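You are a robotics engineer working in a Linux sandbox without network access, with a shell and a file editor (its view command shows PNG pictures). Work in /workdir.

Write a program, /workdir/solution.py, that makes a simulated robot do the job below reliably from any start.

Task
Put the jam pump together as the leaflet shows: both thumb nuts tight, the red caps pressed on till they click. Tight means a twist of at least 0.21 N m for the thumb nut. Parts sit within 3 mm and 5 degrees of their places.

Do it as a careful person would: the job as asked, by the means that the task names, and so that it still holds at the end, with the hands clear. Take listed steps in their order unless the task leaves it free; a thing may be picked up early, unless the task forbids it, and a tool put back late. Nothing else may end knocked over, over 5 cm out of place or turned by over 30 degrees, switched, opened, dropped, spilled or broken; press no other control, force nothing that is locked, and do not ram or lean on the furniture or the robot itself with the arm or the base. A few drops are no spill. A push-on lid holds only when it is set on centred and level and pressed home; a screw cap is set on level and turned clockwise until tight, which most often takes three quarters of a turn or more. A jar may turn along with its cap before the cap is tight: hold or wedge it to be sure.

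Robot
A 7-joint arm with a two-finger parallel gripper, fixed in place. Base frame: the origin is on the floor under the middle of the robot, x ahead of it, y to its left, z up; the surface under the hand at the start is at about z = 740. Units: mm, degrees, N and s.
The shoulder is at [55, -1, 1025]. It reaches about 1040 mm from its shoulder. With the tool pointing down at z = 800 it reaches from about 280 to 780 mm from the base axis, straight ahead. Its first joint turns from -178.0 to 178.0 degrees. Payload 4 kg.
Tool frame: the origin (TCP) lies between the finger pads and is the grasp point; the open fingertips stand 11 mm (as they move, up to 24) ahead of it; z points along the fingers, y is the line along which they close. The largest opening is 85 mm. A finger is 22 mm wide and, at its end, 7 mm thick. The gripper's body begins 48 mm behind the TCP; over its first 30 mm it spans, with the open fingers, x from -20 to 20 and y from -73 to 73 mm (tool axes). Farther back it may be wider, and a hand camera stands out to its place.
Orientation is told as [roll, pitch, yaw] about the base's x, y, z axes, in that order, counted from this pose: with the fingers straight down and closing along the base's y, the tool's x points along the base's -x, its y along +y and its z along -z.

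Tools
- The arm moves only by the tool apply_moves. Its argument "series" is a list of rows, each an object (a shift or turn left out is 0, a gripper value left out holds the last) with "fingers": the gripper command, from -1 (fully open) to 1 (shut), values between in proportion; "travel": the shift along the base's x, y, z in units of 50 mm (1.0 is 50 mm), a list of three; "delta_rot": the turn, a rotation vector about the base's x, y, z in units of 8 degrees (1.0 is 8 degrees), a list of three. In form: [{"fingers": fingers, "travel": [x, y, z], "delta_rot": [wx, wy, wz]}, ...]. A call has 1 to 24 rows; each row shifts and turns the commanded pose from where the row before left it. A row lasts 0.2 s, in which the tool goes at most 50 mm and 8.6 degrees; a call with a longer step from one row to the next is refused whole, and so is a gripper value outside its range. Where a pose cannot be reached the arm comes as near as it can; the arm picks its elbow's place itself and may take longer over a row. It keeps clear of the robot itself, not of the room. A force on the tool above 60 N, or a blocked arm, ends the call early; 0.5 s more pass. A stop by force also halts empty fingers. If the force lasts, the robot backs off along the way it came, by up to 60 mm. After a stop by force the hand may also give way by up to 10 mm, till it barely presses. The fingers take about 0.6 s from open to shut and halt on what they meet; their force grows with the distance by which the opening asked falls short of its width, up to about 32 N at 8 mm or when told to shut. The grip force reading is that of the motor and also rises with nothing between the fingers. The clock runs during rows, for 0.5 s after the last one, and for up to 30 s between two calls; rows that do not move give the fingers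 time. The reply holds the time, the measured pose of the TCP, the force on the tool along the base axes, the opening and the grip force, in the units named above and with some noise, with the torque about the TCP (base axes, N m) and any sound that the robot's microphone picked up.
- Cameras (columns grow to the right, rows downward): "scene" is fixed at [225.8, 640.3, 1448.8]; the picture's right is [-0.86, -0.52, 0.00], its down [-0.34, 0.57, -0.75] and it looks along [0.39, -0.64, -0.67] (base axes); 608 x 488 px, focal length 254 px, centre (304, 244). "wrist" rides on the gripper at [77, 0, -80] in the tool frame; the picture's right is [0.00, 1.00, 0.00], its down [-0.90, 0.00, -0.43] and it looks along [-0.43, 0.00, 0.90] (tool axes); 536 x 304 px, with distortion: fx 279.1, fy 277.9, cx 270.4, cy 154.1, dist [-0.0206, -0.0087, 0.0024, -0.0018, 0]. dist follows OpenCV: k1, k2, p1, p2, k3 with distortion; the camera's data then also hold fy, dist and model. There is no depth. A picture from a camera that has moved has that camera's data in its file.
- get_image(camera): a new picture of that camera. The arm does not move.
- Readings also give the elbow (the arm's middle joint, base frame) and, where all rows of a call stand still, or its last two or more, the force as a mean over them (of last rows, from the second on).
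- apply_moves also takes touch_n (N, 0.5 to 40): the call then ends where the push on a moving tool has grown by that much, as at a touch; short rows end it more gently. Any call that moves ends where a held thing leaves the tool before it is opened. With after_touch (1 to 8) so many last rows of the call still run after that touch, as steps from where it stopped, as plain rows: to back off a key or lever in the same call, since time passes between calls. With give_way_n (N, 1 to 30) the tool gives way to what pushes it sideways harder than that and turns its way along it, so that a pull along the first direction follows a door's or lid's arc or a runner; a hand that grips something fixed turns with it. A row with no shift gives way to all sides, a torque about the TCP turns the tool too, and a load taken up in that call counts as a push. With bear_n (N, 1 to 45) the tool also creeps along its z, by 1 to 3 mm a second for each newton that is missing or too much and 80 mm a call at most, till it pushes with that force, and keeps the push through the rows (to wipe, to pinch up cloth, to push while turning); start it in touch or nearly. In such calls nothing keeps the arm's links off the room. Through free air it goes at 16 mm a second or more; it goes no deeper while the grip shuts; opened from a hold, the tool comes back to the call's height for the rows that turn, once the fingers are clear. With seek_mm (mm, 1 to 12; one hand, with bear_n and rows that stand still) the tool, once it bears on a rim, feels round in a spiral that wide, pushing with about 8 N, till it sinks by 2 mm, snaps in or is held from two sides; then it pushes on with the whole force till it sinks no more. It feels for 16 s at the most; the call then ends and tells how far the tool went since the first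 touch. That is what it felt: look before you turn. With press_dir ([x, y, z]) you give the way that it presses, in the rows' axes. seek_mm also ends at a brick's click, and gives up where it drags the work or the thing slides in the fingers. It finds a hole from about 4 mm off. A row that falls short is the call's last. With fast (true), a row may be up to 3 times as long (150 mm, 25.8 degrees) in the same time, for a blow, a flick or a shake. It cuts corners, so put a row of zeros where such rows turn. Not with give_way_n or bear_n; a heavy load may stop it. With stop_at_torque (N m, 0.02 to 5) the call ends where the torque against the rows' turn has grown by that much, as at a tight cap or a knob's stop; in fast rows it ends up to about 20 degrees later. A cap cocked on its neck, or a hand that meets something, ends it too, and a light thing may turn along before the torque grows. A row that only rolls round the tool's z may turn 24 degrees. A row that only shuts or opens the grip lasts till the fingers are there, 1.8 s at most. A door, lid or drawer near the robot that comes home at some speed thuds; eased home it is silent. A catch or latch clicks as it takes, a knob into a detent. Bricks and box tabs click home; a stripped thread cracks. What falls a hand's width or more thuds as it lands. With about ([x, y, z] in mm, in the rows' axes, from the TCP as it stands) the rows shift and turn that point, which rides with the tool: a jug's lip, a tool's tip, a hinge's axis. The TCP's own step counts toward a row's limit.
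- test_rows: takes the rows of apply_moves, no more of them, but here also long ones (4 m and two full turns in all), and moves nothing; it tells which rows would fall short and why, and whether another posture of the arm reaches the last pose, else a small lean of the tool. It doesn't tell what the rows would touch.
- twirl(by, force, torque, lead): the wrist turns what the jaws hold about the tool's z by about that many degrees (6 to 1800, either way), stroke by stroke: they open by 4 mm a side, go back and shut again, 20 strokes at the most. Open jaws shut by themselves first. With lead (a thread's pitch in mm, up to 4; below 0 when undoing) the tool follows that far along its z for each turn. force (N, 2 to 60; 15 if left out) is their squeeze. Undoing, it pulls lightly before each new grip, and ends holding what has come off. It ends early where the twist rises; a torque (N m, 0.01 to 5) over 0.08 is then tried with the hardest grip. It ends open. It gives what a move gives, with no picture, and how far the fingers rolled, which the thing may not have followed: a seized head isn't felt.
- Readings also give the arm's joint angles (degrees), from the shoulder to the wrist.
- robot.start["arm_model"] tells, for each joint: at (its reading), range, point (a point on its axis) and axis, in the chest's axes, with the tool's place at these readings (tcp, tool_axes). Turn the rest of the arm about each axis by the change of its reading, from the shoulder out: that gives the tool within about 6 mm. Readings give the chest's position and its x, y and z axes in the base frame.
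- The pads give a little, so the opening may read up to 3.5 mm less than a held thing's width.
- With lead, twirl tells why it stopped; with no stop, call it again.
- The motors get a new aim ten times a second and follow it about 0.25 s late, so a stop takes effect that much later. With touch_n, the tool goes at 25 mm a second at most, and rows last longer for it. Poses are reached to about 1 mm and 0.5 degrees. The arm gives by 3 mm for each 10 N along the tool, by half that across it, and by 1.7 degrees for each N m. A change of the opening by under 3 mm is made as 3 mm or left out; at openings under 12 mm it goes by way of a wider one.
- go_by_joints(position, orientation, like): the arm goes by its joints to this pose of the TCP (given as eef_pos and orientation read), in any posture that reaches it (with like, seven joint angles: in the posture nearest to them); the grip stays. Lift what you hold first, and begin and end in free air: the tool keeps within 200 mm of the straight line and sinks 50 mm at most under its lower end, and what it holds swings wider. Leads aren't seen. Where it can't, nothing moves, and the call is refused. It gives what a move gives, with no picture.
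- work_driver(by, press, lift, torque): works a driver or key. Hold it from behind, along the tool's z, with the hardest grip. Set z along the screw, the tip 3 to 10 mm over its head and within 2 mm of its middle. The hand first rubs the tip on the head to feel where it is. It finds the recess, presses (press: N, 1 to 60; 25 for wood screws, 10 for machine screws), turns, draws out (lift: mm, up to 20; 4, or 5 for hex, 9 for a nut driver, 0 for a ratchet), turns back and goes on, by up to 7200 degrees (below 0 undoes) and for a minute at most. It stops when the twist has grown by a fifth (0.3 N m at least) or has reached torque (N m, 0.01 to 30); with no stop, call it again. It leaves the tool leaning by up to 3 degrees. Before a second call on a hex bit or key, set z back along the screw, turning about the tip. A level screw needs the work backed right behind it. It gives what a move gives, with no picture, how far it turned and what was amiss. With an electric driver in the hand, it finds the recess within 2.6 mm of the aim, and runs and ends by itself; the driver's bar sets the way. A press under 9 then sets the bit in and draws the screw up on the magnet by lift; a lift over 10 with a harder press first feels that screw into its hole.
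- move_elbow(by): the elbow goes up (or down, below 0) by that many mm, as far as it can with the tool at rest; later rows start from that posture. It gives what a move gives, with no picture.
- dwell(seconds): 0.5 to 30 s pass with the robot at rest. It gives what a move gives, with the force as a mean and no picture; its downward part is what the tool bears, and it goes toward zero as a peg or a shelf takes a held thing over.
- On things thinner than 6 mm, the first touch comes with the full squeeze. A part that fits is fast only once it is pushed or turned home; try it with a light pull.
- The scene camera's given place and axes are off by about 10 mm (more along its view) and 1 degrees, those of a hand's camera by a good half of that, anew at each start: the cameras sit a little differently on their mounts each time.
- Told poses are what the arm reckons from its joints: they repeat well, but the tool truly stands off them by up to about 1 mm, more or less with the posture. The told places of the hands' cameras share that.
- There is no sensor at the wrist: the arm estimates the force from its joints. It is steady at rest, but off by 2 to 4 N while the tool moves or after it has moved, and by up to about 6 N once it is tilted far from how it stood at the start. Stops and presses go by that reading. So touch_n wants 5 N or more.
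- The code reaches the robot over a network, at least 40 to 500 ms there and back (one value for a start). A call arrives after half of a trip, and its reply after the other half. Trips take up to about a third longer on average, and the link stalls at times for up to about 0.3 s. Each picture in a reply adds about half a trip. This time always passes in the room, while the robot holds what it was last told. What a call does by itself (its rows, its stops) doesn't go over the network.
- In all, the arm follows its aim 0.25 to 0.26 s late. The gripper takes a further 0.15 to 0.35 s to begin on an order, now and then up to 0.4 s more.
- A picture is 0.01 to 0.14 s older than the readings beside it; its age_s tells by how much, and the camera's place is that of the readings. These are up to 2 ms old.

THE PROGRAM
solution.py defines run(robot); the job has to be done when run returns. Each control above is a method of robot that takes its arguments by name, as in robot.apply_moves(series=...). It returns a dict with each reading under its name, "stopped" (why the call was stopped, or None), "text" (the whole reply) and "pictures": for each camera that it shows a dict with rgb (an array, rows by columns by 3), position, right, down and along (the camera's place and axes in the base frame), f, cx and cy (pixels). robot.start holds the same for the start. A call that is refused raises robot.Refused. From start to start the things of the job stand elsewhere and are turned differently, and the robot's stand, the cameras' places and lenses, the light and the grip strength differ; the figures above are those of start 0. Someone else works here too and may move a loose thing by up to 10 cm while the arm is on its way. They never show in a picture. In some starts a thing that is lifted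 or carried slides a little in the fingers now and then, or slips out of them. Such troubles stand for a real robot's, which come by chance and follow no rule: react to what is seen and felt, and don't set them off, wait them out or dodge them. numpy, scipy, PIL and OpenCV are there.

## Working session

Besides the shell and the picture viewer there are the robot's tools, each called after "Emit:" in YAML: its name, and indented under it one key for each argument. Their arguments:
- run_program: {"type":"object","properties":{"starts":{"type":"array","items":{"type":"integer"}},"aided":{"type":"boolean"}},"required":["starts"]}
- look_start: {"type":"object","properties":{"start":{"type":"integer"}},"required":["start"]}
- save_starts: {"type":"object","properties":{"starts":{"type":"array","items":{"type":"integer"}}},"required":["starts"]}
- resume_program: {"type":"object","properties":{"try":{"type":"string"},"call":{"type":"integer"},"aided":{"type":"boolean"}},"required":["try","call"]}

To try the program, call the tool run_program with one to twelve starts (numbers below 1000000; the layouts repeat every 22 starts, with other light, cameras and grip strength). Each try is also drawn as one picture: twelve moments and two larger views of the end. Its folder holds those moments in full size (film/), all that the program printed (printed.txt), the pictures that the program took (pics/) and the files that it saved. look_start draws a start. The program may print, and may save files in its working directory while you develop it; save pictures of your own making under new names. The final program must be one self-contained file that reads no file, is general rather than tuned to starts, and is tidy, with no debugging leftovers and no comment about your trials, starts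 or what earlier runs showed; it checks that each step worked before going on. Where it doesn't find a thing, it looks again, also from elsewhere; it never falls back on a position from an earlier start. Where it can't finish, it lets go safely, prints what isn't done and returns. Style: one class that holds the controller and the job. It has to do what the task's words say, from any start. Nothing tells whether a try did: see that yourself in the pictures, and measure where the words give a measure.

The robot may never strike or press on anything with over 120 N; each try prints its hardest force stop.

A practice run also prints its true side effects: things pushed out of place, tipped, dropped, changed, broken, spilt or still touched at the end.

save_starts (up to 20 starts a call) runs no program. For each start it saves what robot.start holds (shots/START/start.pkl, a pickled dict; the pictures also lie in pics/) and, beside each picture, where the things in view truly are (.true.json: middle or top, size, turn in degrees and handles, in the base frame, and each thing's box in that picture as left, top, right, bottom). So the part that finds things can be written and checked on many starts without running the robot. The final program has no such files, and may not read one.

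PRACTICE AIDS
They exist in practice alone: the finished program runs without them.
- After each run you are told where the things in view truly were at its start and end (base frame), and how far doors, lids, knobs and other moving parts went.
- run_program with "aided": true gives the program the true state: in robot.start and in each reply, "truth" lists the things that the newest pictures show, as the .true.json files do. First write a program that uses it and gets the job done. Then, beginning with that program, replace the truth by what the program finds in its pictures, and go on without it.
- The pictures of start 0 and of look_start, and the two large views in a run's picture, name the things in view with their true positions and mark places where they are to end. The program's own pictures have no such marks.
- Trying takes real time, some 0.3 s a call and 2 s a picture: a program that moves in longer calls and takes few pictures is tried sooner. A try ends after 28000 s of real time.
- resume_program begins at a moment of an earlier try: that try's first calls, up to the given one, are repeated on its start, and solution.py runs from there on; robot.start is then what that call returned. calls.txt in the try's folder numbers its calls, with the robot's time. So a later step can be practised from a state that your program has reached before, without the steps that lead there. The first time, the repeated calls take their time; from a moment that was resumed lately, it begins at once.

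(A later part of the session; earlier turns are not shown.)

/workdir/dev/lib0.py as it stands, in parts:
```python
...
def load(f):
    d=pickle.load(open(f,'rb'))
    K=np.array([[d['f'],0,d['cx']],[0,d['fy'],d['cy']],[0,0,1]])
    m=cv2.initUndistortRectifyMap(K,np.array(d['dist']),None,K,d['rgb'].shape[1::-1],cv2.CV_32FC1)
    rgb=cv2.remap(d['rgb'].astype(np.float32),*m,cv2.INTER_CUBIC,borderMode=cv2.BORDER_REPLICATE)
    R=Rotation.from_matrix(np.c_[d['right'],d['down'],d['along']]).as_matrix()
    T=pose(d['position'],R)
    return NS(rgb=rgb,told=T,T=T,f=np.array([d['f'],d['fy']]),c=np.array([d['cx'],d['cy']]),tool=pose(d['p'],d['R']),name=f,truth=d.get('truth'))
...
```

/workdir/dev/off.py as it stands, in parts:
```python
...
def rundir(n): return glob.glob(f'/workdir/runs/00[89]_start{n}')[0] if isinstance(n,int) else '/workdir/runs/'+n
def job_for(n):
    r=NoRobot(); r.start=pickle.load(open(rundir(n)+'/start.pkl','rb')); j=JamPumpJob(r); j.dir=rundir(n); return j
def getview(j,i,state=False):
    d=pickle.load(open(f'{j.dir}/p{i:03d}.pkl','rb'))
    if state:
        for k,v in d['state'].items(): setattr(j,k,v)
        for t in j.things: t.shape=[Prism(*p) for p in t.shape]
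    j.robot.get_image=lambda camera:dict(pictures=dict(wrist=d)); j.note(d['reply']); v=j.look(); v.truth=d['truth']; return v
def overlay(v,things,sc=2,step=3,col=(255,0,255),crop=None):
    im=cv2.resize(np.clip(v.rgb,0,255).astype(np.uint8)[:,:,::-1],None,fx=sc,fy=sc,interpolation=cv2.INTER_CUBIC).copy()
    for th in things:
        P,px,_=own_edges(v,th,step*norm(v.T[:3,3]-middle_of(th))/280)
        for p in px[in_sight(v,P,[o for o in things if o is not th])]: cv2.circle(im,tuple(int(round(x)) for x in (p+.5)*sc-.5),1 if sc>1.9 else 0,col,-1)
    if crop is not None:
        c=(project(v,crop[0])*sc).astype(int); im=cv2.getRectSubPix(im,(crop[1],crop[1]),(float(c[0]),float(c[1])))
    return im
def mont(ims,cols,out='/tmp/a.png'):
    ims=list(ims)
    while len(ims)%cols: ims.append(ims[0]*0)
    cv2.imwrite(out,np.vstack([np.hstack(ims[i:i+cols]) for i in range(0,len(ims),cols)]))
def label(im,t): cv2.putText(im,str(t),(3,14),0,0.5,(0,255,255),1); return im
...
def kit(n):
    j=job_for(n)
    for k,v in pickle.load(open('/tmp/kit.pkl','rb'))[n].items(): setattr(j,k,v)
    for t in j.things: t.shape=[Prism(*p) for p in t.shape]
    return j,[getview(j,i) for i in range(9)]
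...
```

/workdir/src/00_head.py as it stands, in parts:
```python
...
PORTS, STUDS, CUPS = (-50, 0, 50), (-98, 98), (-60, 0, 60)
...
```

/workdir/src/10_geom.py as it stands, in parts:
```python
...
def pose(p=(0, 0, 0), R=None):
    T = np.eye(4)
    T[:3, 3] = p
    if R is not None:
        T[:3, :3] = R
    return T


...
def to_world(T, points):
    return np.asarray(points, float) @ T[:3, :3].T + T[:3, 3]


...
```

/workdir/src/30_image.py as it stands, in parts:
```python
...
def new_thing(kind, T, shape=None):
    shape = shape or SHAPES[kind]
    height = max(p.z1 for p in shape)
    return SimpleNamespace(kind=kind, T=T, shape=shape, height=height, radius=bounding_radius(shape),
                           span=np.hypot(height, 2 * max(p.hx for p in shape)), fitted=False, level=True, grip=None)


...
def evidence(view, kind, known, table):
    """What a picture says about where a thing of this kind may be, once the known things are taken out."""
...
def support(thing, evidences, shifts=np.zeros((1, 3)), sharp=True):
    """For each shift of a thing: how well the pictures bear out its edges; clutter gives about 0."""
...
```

```bash
cd /workdir; cat dev/j_mech.py dev/j_nut.py dev/fake.py /tmp/t4.py /tmp/t2.py; ls /tmp/*.pkl
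```

```text
class Job(Dev):
    MAXCALLS=420; MAXSIM=900; MAXREAL=1100
    def down(s,yaw,pitch=0): return turn(Z,yaw)@FINGERS_DOWN@turn(Y,pitch)
    def pick(s,th,width,tipz,yaw,pitch=0,centre=False):
        p=th.T[:3,3]; 
        def at(y):
            R=s.down(y,pitch); return pose(np.r_[p[:2],p[2]+tipz]-R[:,2]*fingertip(width),R)
        s.opening=min(85,width+18)
        y0=yaw+(90 if yaw<180 else -90) if centre else yaw
        s.travel(shifted(at(y0),Z*70)); s.move(at(y0)); s.settle(at(y0))
        if centre:
            s.set_opening(0); s.set_opening(width+10); s.move(at(yaw)); s.settle(at(yaw))
        s.look()
        s.set_opening(0); s.log('GRIP',th.kind,s.gap)
        s.held=th; th.grip=inv(at(yaw))@th.T
        s.move(shifted(s.aim,Z*60))
    def place(s,th,x,z,entry,yaw,short=0,push=8,spin=False):
        goal=s.body.T@pose((x,0,z))
        if spin:
            now=heading((goal@inv(th.grip))[:3,1]); goal=goal@pose(R=turn(Z,yaw+90-now))
        T=goal@inv(th.grip)
        H=shifted(T,Z*(entry+5))
        s.travel(shifted(H,Z*20)); s.move(H); s.settle(H,th.grip[:3,3]); s.look()
        A=s.aim.copy()
        ok=s.move(shifted(A,-Z*(entry+5-short+(0 if short else 3))),mm=10,touch_n=push)
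        left=s.tool[2,3]-T[2,3]; s.log('INSERT',th.kind,ok,'left',round(left,1))
        if left>short+3:
            s.follow([],rest=3,bear_n=12,seek_mm=3); s.log(s.reply['text'][-400:])
            left=s.tool[2,3]-T[2,3]; s.log('SEEK left',round(left,1))
            if left>short+2:
                s.move(shifted(s.aim,-Z*(left-short+3)),mm=10,touch_n=push); left=s.tool[2,3]-T[2,3]; s.log('AGAIN left',round(left,1))
        s.look()
        th.T=goal
    def release(s,extra=12,up=50):
        s.set_opening(min(85,s.gap+extra)); s.held=None; s.move(shifted(s.aim,Z*up)); s.look()
    def run(s):
        s.find_station(); S=s.station
        N=lambda k,x,y,z,yaw=0: new_thing(k,pose((x,y,740+z),turn(Z,yaw)))
        s.body=N('body',574.7,-99.5,0,-90); seat=N('seat plate',667.5,-75.6,14,-89.5); clamp=N('clamp plate',755.4,-74.9,14,-90)
        pist=[N('piston',680.5,y,6) for y in (90,150,210)]
        valves=[N('check valve',449,86,0),N('check valve',767,87,0)]
        cyl=[N('cylinder',411,-41,0),N('cylinder',403,266,0),N('cylinder',481,-15,0)]
        caps=[N('rod cap',628,-459,0),N('rod cap',740,-275,0),N('rod cap',473,-92,0)]
        nuts=[N('thumb nut',417,-191,0),N('thumb nut',500,-204,0)]; yoke=N('yoke bar',486,-448,3,-133)
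        valves.append(N('check valve',753,245,0))
        s.things=[new_thing('leaflet',S@pose((0,150,0),turn(X,50))),s.body,seat,clamp,yoke]+pist+valves+cyl+caps+nuts
        for gap in (0,23,50):
            s.opening=gap; T=pose((400,120,740+fingertip(gap)+8),s.down(180)); s.travel(shifted(T,Z*20)); s.move(T)
            s.move(shifted(T,-Z*16),mm=2,touch_n=5); s.follow([],rest=2); s.log('TOUCH',gap,s.gap,s.tool[2,3]-740,fingertip(gap),s.force); s.move(shifted(T,Z*20))
        s.pick(seat,52,0,90.5,15); s.place(seat,0,46,94,90); s.release(up=100)
        for th,x in zip(valves,PORTS):
            s.pick(th,23,21,*((90,0,True) if x==-50 else (190,20,False))); s.place(th,x,30,16,90,short=6.5,spin=True); s.release()
        for th,x in zip(cyl,PORTS):
            s.pick(th,36,45,90,centre=True); s.place(th,x,46,12,90,spin=True); s.release()
        for th,x in zip(pist,PORTS):
            s.pick(th,12,68,90,centre=True); s.place(th,x,58,58,90,spin=True); s.release()
        s.pick(clamp,48,0,90); s.place(clamp,0,116,55,90); s.release()
        for th,x in zip(nuts,STUDS):
            s.pick(th,30,9,90,centre=True); s.place(th,x,126,14,180,spin=True,short=11)
            s.move(shifted(s.aim,-Z*10),mm=3,touch_n=5)
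            for k in range(3):
                r=s.command('twirl',by=1800,force=15,torque=0.3,lead=1.25); s.log(r['text']); s.aim=s.tool.copy(); s.opening=s.gap; s.look()
                if r['stopped']: break
            s.release(0)
        s.pick(yoke,24,3,-133+360); s.place(yoke,0,148,23,90,spin=False); s.release()
        for th,x in zip(caps,PORTS):
            s.pick(th,19,4,*((90,0,True) if x==50 else (150,20,False))); s.place(th,x,160,11,90,spin=True,push=25); s.release()
class Job(Dev):
    MAXCALLS=420; MAXSIM=900; MAXREAL=1100
    def down(s,yaw,pitch=0): return turn(Z,yaw)@FINGERS_DOWN@turn(Y,pitch)
    def pick(s,th,width,tipz,yaw,pitch=0,centre=False):
        p=th.T[:3,3]; 
        def at(y):
            R=s.down(y,pitch); return pose(np.r_[p[:2],p[2]+tipz]-R[:,2]*fingertip(width),R)
        s.opening=min(85,width+18)
        y0=yaw+(90 if yaw<180 else -90) if centre else yaw
        s.travel(shifted(at(y0),Z*70)); s.move(at(y0)); s.settle(at(y0))
        if centre:
            s.set_opening(0); s.set_opening(width+10); s.move(at(yaw)); s.settle(at(yaw))
        s.look()
        s.set_opening(0); s.log('GRIP',th.kind,s.gap)
        s.held=th; th.grip=inv(at(yaw))@th.T
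        s.move(shifted(s.aim,Z*60))
    def place(s,th,x,z,entry,yaw,short=0,push=8,spin=False):
        goal=s.body.T@pose((x,0,z))
        if spin:
            now=heading((goal@inv(th.grip))[:3,1]); goal=goal@pose(R=turn(Z,yaw+90-now))
        T=goal@inv(th.grip)
        H=shifted(T,Z*(entry+5))
        s.travel(shifted(H,Z*20)); s.move(H); s.settle(H,th.grip[:3,3]); s.look()
        A=s.aim.copy()
        ok=s.move(shifted(A,-Z*(entry+5-short+(0 if short else 3))),mm=10,touch_n=push)
        left=s.tool[2,3]-T[2,3]; s.log('INSERT',th.kind,ok,'left',round(left,1))
        if left>short+3:
            s.follow([],rest=3,bear_n=12,seek_mm=3); s.log(s.reply['text'][-400:])
            left=s.tool[2,3]-T[2,3]; s.log('SEEK left',round(left,1))
            if left>short+2:
                s.move(shifted(s.aim,-Z*(left-short+3)),mm=10,touch_n=push); left=s.tool[2,3]-T[2,3]; s.log('AGAIN left',round(left,1))
        s.look()
        th.T=goal
    def release(s,extra=12,up=50):
        s.set_opening(min(85,s.gap+extra)); s.held=None; s.move(shifted(s.aim,Z*up)); s.look()
    def run(s):
        s.find_station(); S=s.station
        N=lambda k,x,y,z,yaw=0: new_thing(k,pose((x,y,740+z),turn(Z,yaw)))
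        s.body=N('body',574.7,-99.5,0,-90); seat=N('seat plate',667.5,-75.6,14,-89.5); clamp=N('clamp plate',755.4,-74.9,14,-90)
        pist=[N('piston',680.5,y,6) for y in (90,150,210)]
        valves=[N('check valve',449,86,0),N('check valve',767,87,0)]
        cyl=[N('cylinder',411,-41,0),N('cylinder',403,266,0),N('cylinder',481,-15,0)]
        caps=[N('rod cap',628,-459,0),N('rod cap',740,-275,0),N('rod cap',473,-92,0)]
        nuts=[N('thumb nut',417,-191,0),N('thumb nut',500,-204,0)]; yoke=N('yoke bar',486,-448,3,-133)
        valves.append(N('check valve',753,245,0))
        s.things=[new_thing('leaflet',S@pose((0,150,0),turn(X,50))),s.body,seat,clamp,yoke]+pist+valves+cyl+caps+nuts
        th=nuts[0]
        for k in range(3):
            try:
                s.pick(th,30,9,90,centre=True); s.place(th,98,126,14,180,spin=True,short=11)
                if s.gap>25: break
            except RuntimeError: pass
            s.held=None; s.look_at((430,-190,750),300)
            r=s.command('get_image',camera='wrist'); c=min([t['centre'] for t in r['truth'] if t['name']=='thumb nut'],key=lambda c:c[0]); th.T=pose((c[0],c[1],740))
        s.move(shifted(s.aim,-Z*10),mm=3,touch_n=5)
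        def nut():
            r=s.command('get_image',camera='wrist'); return [(t['centre'],t['yaw'],t['tilt']) for t in r['truth'] if t['name']=='thumb nut' and t['centre'][2]>800]
        def roll(by,lead=0,**k):
            return s.follow([s.aim@pose(Z*lead*a/360,turn(Z,a)) for a in np.linspace(0,by,int(abs(by)/23.5)+2)[1:]],**k)
        s.log('N',nut())
        roll(120,1.25,stop_at_torque=0.15); s.log('N',nut())
        for k in range(9):
            s.set_opening(40); roll(-280); s.set_opening(0)
            ok=roll(280,1.25,stop_at_torque=0.2); s.follow([],rest=3); s.log('N',ok,nut())
            if not ok: break
        s.set_opening(40); s.follow([],rest=3)
        for tq in (0.21,0.3,0.3,0.4,0.5,0.65,0.8,1.0):
            r=s.command('twirl',by=360,force=15,torque=tq,lead=1.25); s.log('N',tq,r['stopped'],r.get('heard'),nut())
        s.aim=s.tool.copy(); s.opening=s.gap; s.release(0)
# kinematic dry run with a fake robot
import sys,pickle,os,json
os.makedirs('/tmp/fk',exist_ok=True); os.chdir('/tmp/fk')
exec(open('/workdir/solution.py').read())
class Fake:
    class Refused(Exception): pass
    def __init__(s,n):
        s.start=pickle.load(open(f'/workdir/shots/{n}/start.pkl','rb')); s.d=dict(s.start); s.T=pose(s.d['eef_pos'],FINGERS_DOWN)
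        s.seat=[t for c in('scene','wrist') for t in json.load(open(f'/workdir/shots/{n}/pics/000_{c}.true.json'))['things'] if t['name']=='seat plate'][0]
    def rep(s,dt):
        s.d=dict(s.d,t=s.d['t']+dt,eef_pos=s.T[:3,3].round(1).tolist(),orientation=Rotation.from_matrix(s.T[:3,:3]@FINGERS_DOWN).as_euler('xyz',degrees=True).round(1).tolist()); return s.d
    def apply_moves(s,series,**k):
        assert 0<len(series)<=24
        for r in series:
            assert norm(r['travel'])<=1 and norm(r['delta_rot'])*8<=8.6
            s.T=nudged(s.T,np.r_[np.array(r['travel'])*50,np.radians(r['delta_rot'])*8])
        return s.rep(.2*len(series)+.7)
    def go_by_joints(s,position,orientation,like):
        s.T=pose(position,Rotation.from_euler('xyz',orientation,degrees=True).as_matrix()@FINGERS_DOWN); return s.rep(7)
    def get_image(s,camera):
        P=dict(s.start['pictures']['wrist']); C=s.T@inv(pose(s.start['eef_pos'],FINGERS_DOWN))@camera_pose(P)
        P.update(position=C[:3,3],right=C[:3,0],down=C[:3,1],along=C[:3,2],rgb=np.full((304,536,3),150,np.uint8))
        uv=project(new_view(P,C),to_world(pose(s.seat['centre'],turn(Z,s.seat['yaw'])),[(114,26,5),(114,-26,5),(-114,-26,5),(-114,26,5)]))
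        cv2.fillConvexPoly(P['rgb'],uv.astype(np.int32),(40,100,200)); return dict(pictures=dict(wrist=P))
for n in range(24):
    f=Fake(n); print(n,end=' '); run(f); print('   ',round(f.d['t']),[l.strip() for l in open('log.txt') if 'False' in l])
exec(open('/workdir/dev/off.py').read())
for n in eval(sys.argv[1]):
    j,V=kit(n); print('==',n,end='')
    for kind,cnt in (('clamp plate',1),('piston',3),('yoke bar',1),('check valve',3),('rod cap',3),('thumb nut',2),('cylinder',3)):
        t=time.time(); known=list(j.things)
        if kind=='piston': F=[new_thing(kind,j.rack.T@pose((x,66,6))) for x in CUPS]; j.things+=F; continue
        if kind=='clamp plate': F=j.search(kind,V,1,known,to_world([t for t in known if t.kind=='rest'][0].T,(0,44,19)),20)
        else: F=j.search(kind,V,cnt,known)
        out=[]
        for p in F:
            T=min([a for a in TRUE[n] if a[0]==kind],key=lambda a:norm(a[1]-middle_of(p))); d=norm(T[1]-middle_of(p))
            out.append(f"{p.quality*100:.0f}{'' if p.level else 'f'}"+(f"(d{d:.0f} t{angle(p.T[:3,2],Z):.0f}/{T[3]:.0f})" if d<40 and (d>2.5 or T[3] or not p.level) else '' if d<40 else 'X'))
        j.things+=F[:cnt]
        print(' ',kind[:3],f'{time.time()-t:.0f}s',' '.join(out[:cnt]),'|',' '.join(out[cnt:cnt+1]),end=';')
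    print()
exec(open('/workdir/dev/off.py').read())
import copyreg; copyreg.pickle(Prism, lambda p:(tuple,(tuple(p),)))
out={}
for n in range(22):
    j=job_for(n); V=[getview(j,i) for i in range(9)]; j.station=pickle.load(open(j.dir+'/p001.pkl','rb'))['state']['station']
    j.read_kit(V); out[n]={k:getattr(j,k) for k in('things','station','body','rack','mount','table','balance')}
pickle.dump(out,open('/tmp/kit.pkl','wb'))
/tmp/kit.pkl
```

```bash
cd /workdir; cat > /tmp/v.py <<'E'
exec(open('/workdir/dev/off.py').read())
ims=[]
for n in (0,18):
    j,V=kit(n)
    for i in (1,2,3,4,5,7): ims.append(label(overlay(V[i],[],1),f'{n}.{i}'))
mont(ims,3)
E
python3 /tmp/v.py
```

```text
(no output)
```

View /tmp/a.png

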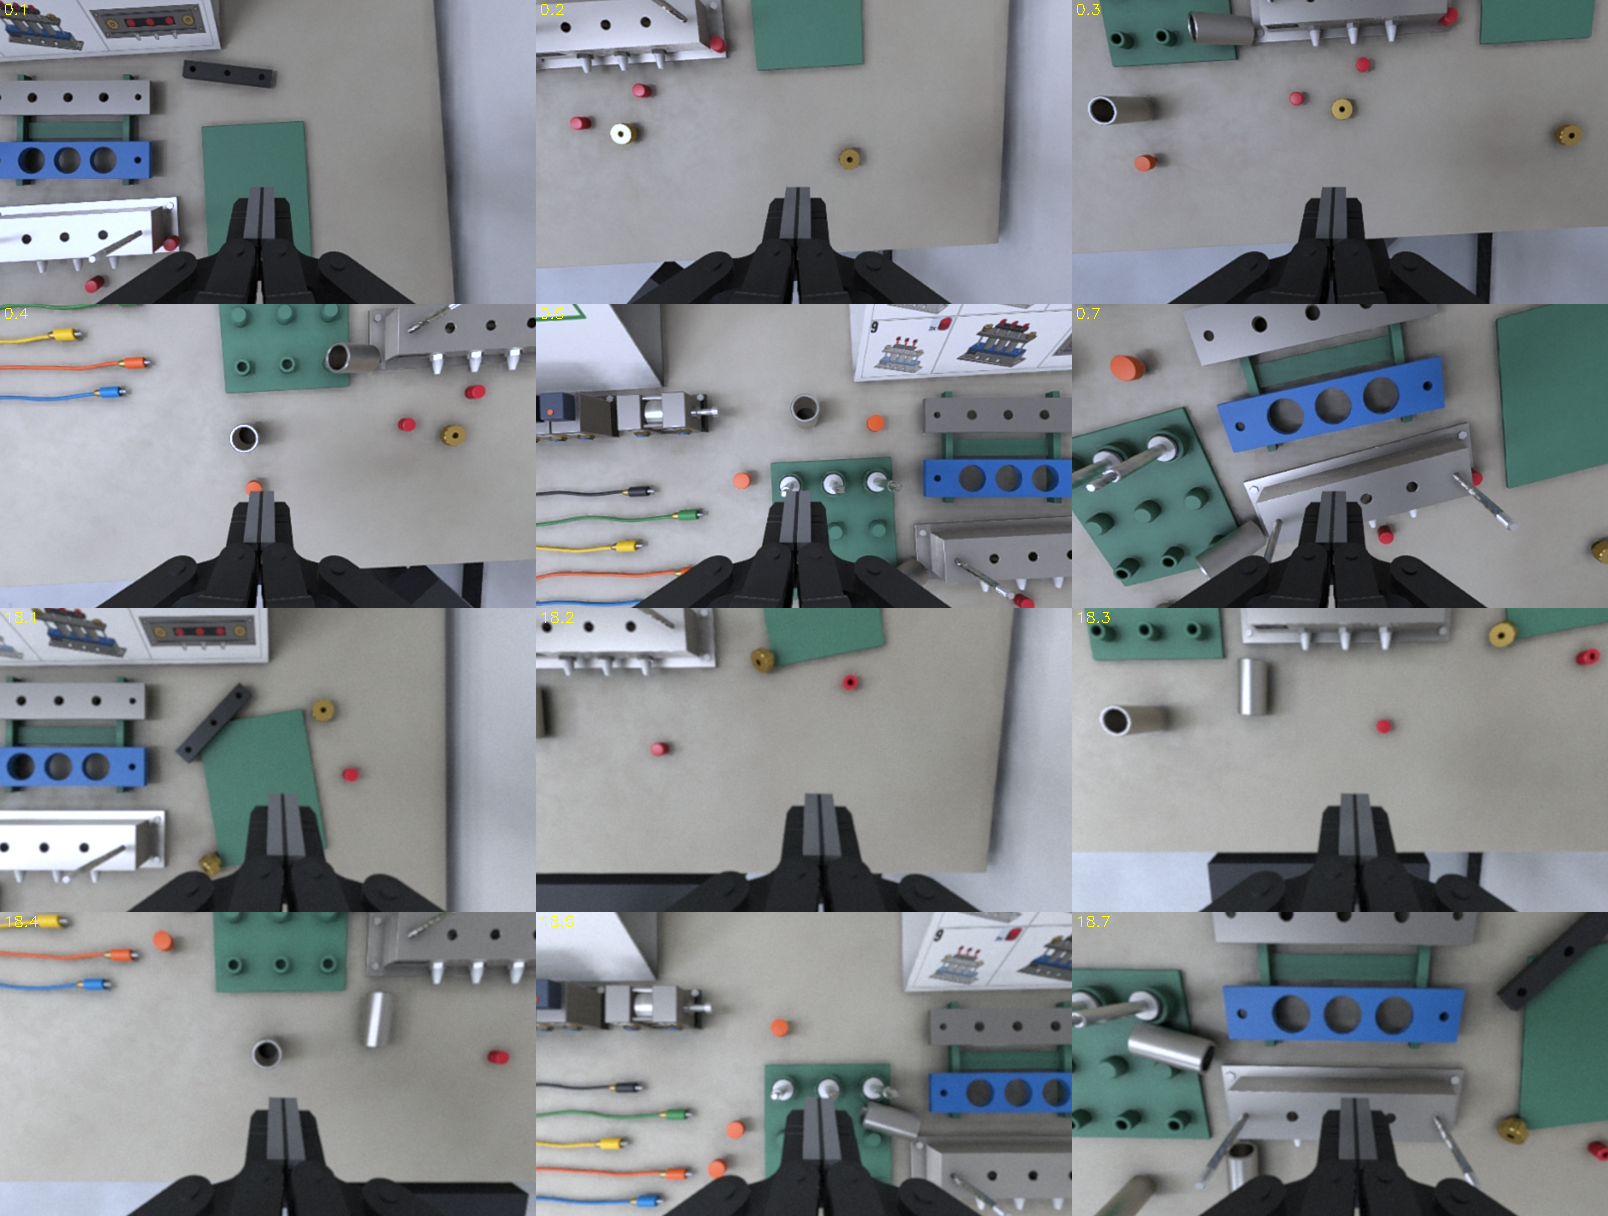

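```bash
cd /workdir; grep -n "GRIP\|INSERT\|left the tool\|SEEK left\|AGAIN" runs/010_start5/log.txt | cut -c1-170 | head -60; python3 - <<'E'
import pickle
d=pickle.load(open('/workdir/runs/010_start5/start.pkl','rb'))
print({k:v for k,v in d.items() if k not in('pictures','arm_model','truth','text')})
E
```

```text
29:[25 40s p2] GRIP seat plate 52.0
39:[34 50s p3] INSERT seat plate False left 77.3
48:[35 58s p3] SEEK left 2.2
50:[36 59s p3] AGAIN left 2.2
67:[52 78s p6] GRIP check valve 22.8
73:[57 85s p7] INSERT check valve True left 6.6
86:[69 99s p10] GRIP check valve 22.4
95:[77 108s p11] INSERT check valve True left 6.4
108:[89 121s p14] GRIP check valve 22.8
118:[98 132s p15] INSERT check valve True left 6.0
137:[116 153s p18] GRIP cylinder 35.5
143:[121 159s p19] INSERT cylinder True left 0.1
163:[140 182s p22] GRIP cylinder 36.0
172:[148 192s p23] INSERT cylinder True left 0.1
189:[164 212s p26] GRIP cylinder 36.0
197:[171 220s p27] INSERT cylinder True left -0.1
214:[187 240s p30] GRIP piston 12.1
215:[188 241s p30]   . apply 2  [680.0, 90.2, 897.9] [-0.2, -0.2, 90.1] F [ 0.1 -1.3 -0.7] T [0.23, -0.09, -0.08] gap 0.0 32.9 q3 39.7 q7 -80.8 {'stopped in row 2': 'the 
221:[193 249s p31] INSERT piston True left -3.6
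241:[212 270s p34] GRIP piston 12.1
247:[217 279s p35] INSERT piston True left 0.2
265:[234 300s p38] GRIP piston 12.1
275:[243 313s p39] INSERT piston False left -0.2
288:[255 326s p42] GRIP clamp plate 47.9
289:[256 327s p42]   . apply 2  [755.7, -74.7, 835.9] [0.0, -0.1, 90.0] F [ 1.5 -0.3 -0.7] T [0.0, 0.25, -0.18] gap 37.6 0.0 q3 34.5 q7 -74.2 {'stopped in row 2': 'the he
298:[264 336s p43] INSERT clamp plate False left 56.9
310:[265 353s p43] SEEK left 56.8
312:[266 354s p43] AGAIN left 57.0
332:[285 376s p46] GRIP thumb nut 29.6
339:[291 384s p47] INSERT thumb nut True left 10.6
407:[315 584s p53] GRIP thumb nut 29.2
417:[324 594s p54] INSERT thumb nut True left 11.2
483:[343 788s p60] GRIP yoke bar 24.0
493:[352 799s p61] INSERT yoke bar False left 2.2
506:[364 812s p64] GRIP rod cap 18.9
514:[371 821s p65] INSERT rod cap True left -3.3
524:[380 830s p68] GRIP rod cap 18.9
531:[386 838s p69] INSERT rod cap True left 2.8
549:[403 858s p72] GRIP rod cap 18.9
559:[412 867s p73] INSERT rod cap True left 3.4
571:[413 884s p73] SEEK left 3.4
573:[414 885s p73] AGAIN left 2.4
{'stopped': None, 't': 0.0, 'eef_pos': [435.4, 147.3, 1119.3], 'orientation': [0.0, 0.0, 0.1], 'force': [0.0, 0.0, 0.0], 'ft_torque': [0.0, 0.0, 0.0], 'finger_gap': 85.2, 'gripper_force': 0.1, 'joint angles': [-15.6, 19.1, -53.5, 77.8, 15.3, 90.6, 143.9], 'elbow': [186.0, -43.0, 1424.0], 'chest position': [0.2, -0.2, 1024.7], 'chest axes': [[1.0, 0.0004, 0.0], [-0.0004, 1.0, 0.0], [0.0, 0.0, 1.0]]}
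```

```bash
cd /workdir; sed -n '215,216p;289,290p' runs/010_start5/log.txt | cut -c1-420; cat > /tmp/v.py <<'E'
exec(open('/workdir/dev/off.py').read())
ims=[]
j=job_for('010_start5')
for i in (0,2,6,17,18,33,34,36,41,46,60,68):
    v=getview(j,i); ims.append(label(overlay(v,[],1),i))
mont(ims[1:],3)
E
python3 /tmp/v.py
```

```text
[188 241s p30]   . apply 2  [680.0, 90.2, 897.9] [-0.2, -0.2, 90.1] F [ 0.1 -1.3 -0.7] T [0.23, -0.09, -0.08] gap 0.0 32.9 q3 39.7 q7 -80.8 {'stopped in row 2': 'the held thing left the tool; the commanded pose is now the measured one'}
[189 244s p30]   . apply 10  [574.2, -50.1, 973.5] [0.0, 0.1, 90.1] F [-1.1 -1.3 -0.3] T [0.24, -0.22, 0.11] gap 0.0 33.4 q3 43.6 q7 -64.7 
[256 327s p42]   . apply 2  [755.7, -74.7, 835.9] [0.0, -0.1, 90.0] F [ 1.5 -0.3 -0.7] T [0.0, 0.25, -0.18] gap 37.6 0.0 q3 34.5 q7 -74.2 {'stopped in row 2': 'the held thing left the tool; the commanded pose is now the measured one'}
[257 330s p42]   . apply 10  [574.5, -99.3, 957.4] [0.0, -0.2, 90.1] F [-0.2  0.4  0.6] T [-0.12, -0.11, 0.08] gap 0.0 29.7 q3 38.7 q7 -60.7 
```

View /tmp/a.png

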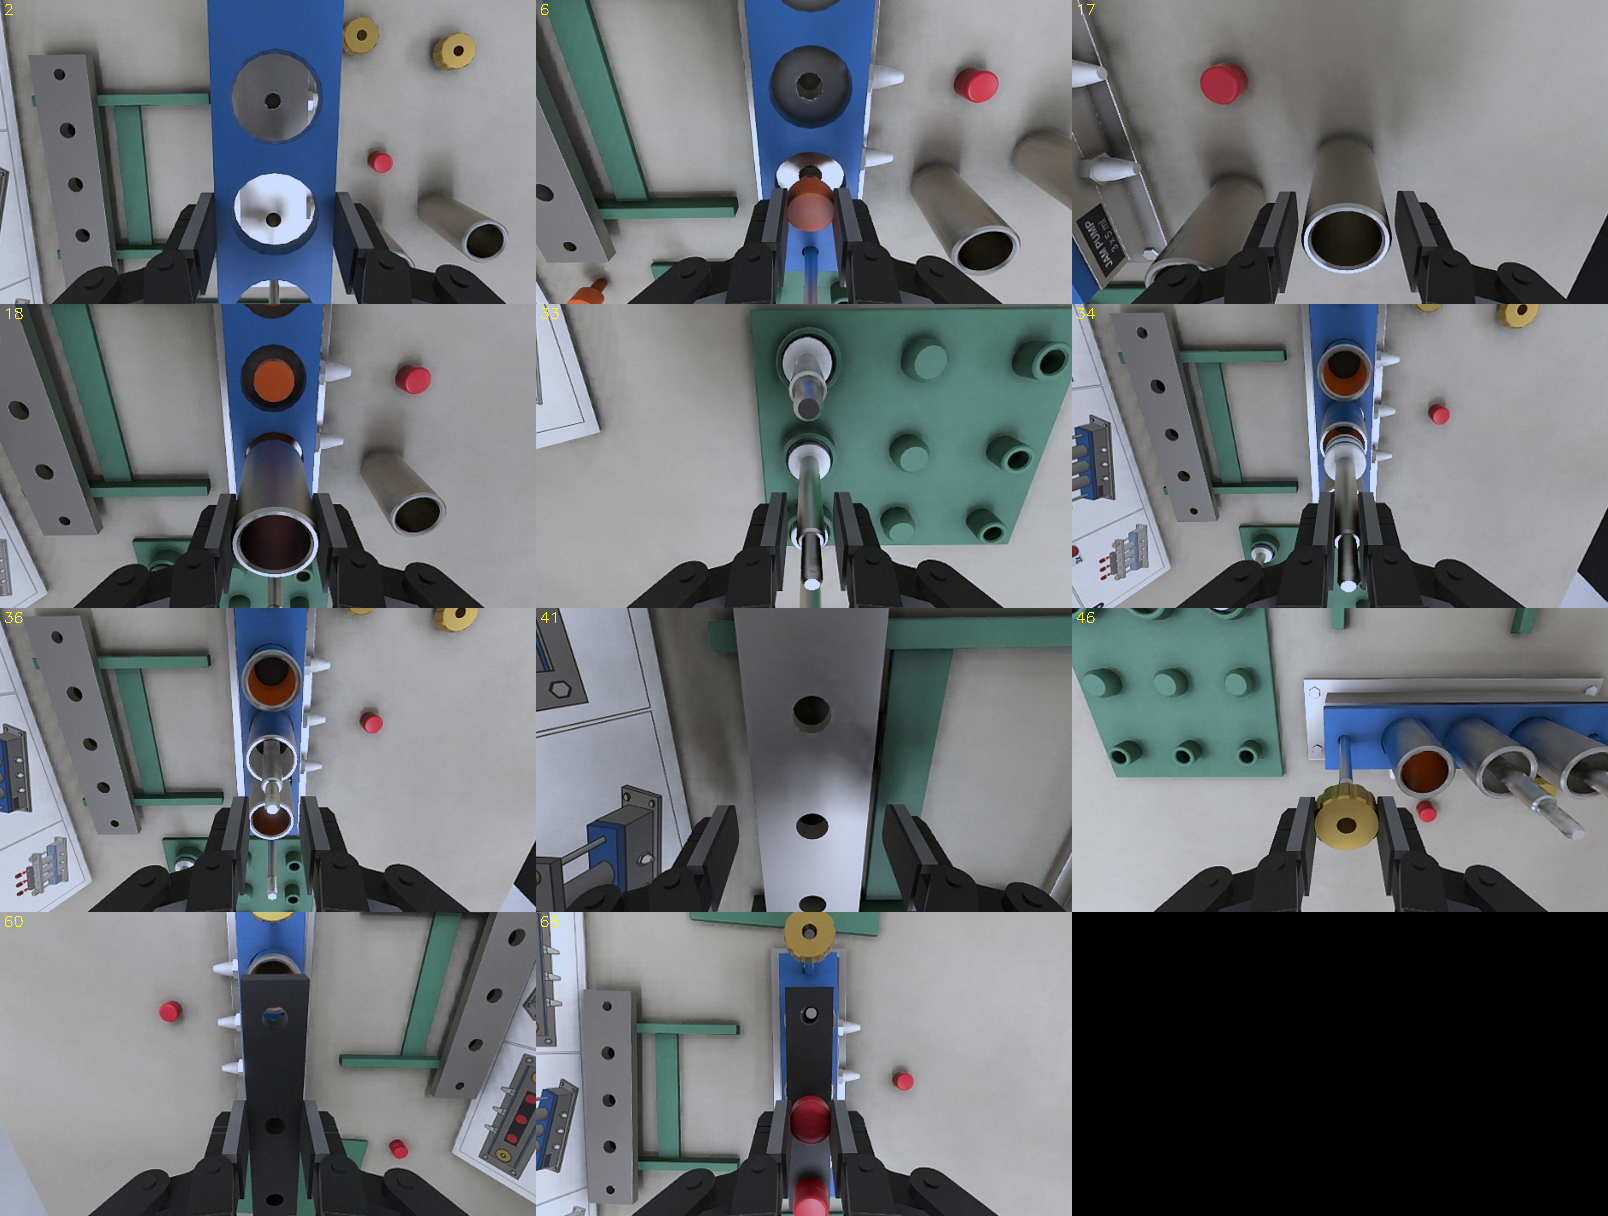

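```bash
cd /workdir; cat > /tmp/v.py <<'E'
exec(open('/workdir/dev/off.py').read())
ims=[]
j,V=kit(5); j.dir=rundir('010_start5')
P=[new_thing('piston',j.rack.T@pose((x,66,6))) for x in CUPS]
print([p.T[:3,3] for p in P])
vs=[getview(j,i) for i in (29,33)]
for p in P[:2]:
    for vv in (vs,V[5:8]):
        ev=[evidence(v,'piston',j.things,j.table) for v in vv]
        q0=support(p,ev); fit(p,vv,j.things,ON_LEVEL); print(q0,support(p,ev),p.T[:3,3])
for v,p in ((vs[0],P[1]),(vs[1],P[1]),(V[6],P[1])):
    ims+=[overlay(v,[],4,crop=(to_world(p.T,Z*75),640)),overlay(v,P[:2]+[j.rack],4,crop=(to_world(p.T,Z*75),640))]
ims=[i[:,180:460] for i in ims]
mont(ims,6)
E
python3 /tmp/v.py
```

```text
[array([680.16, 210.73, 746.1 ]), array([680.23, 150.73, 746.1 ]), array([680.3 ,  90.73, 746.1 ])]
[0.] [-0.01] [680.12 210.23 746.1 ]
[0.02] [0.08] [680.01 210.83 746.1 ]
[0.09] [0.1] [680.21 150.53 746.1 ]
[0.13] [0.13] [680.19 150.43 746.1 ]Traceback (most recent call last):
  File "/tmp/v.py", line 12, in <module>
    ims+=[overlay(v,[],4,crop=(to_world(p.T,Z*75),640)),overlay(v,P[:2]+[j.rack],4,crop=(to_world(p.T,Z*75),640))]
                                                        ~~~~~~~^^^^^^^^^^^^^^^^^^^^^^^^^^^^^^^^^^^^^^^^^^^^^^^^^^
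  File "<string>", line 19, in overlay
ValueError: too many values to unpack (expected 3)
```

View /tmp/a.png

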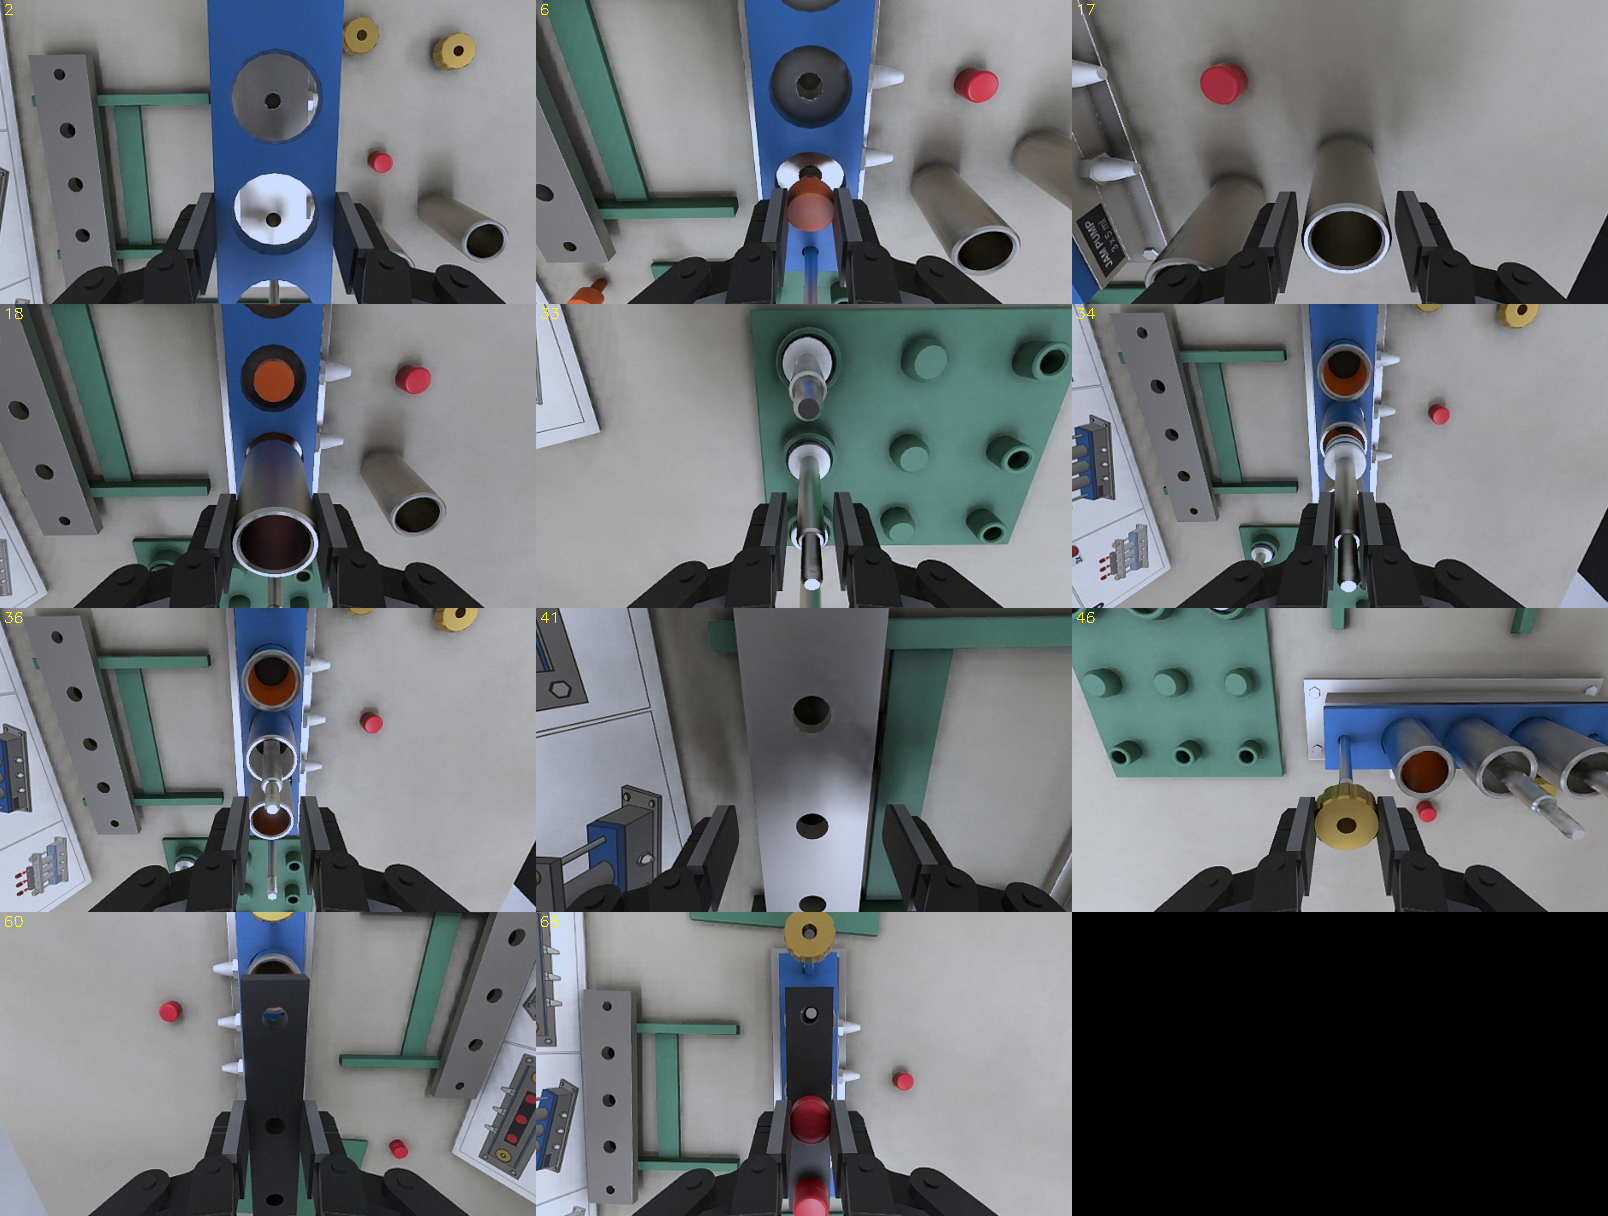

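```bash
cd /workdir; sed -i 's/P,px,_=own_edges/P,px,_,_=own_edges/' dev/off.py; rm /tmp/a.png; python3 /tmp/v.py | tail -1
```

```text
[0.13] [0.13] [680.19 150.43 746.1 ]
```

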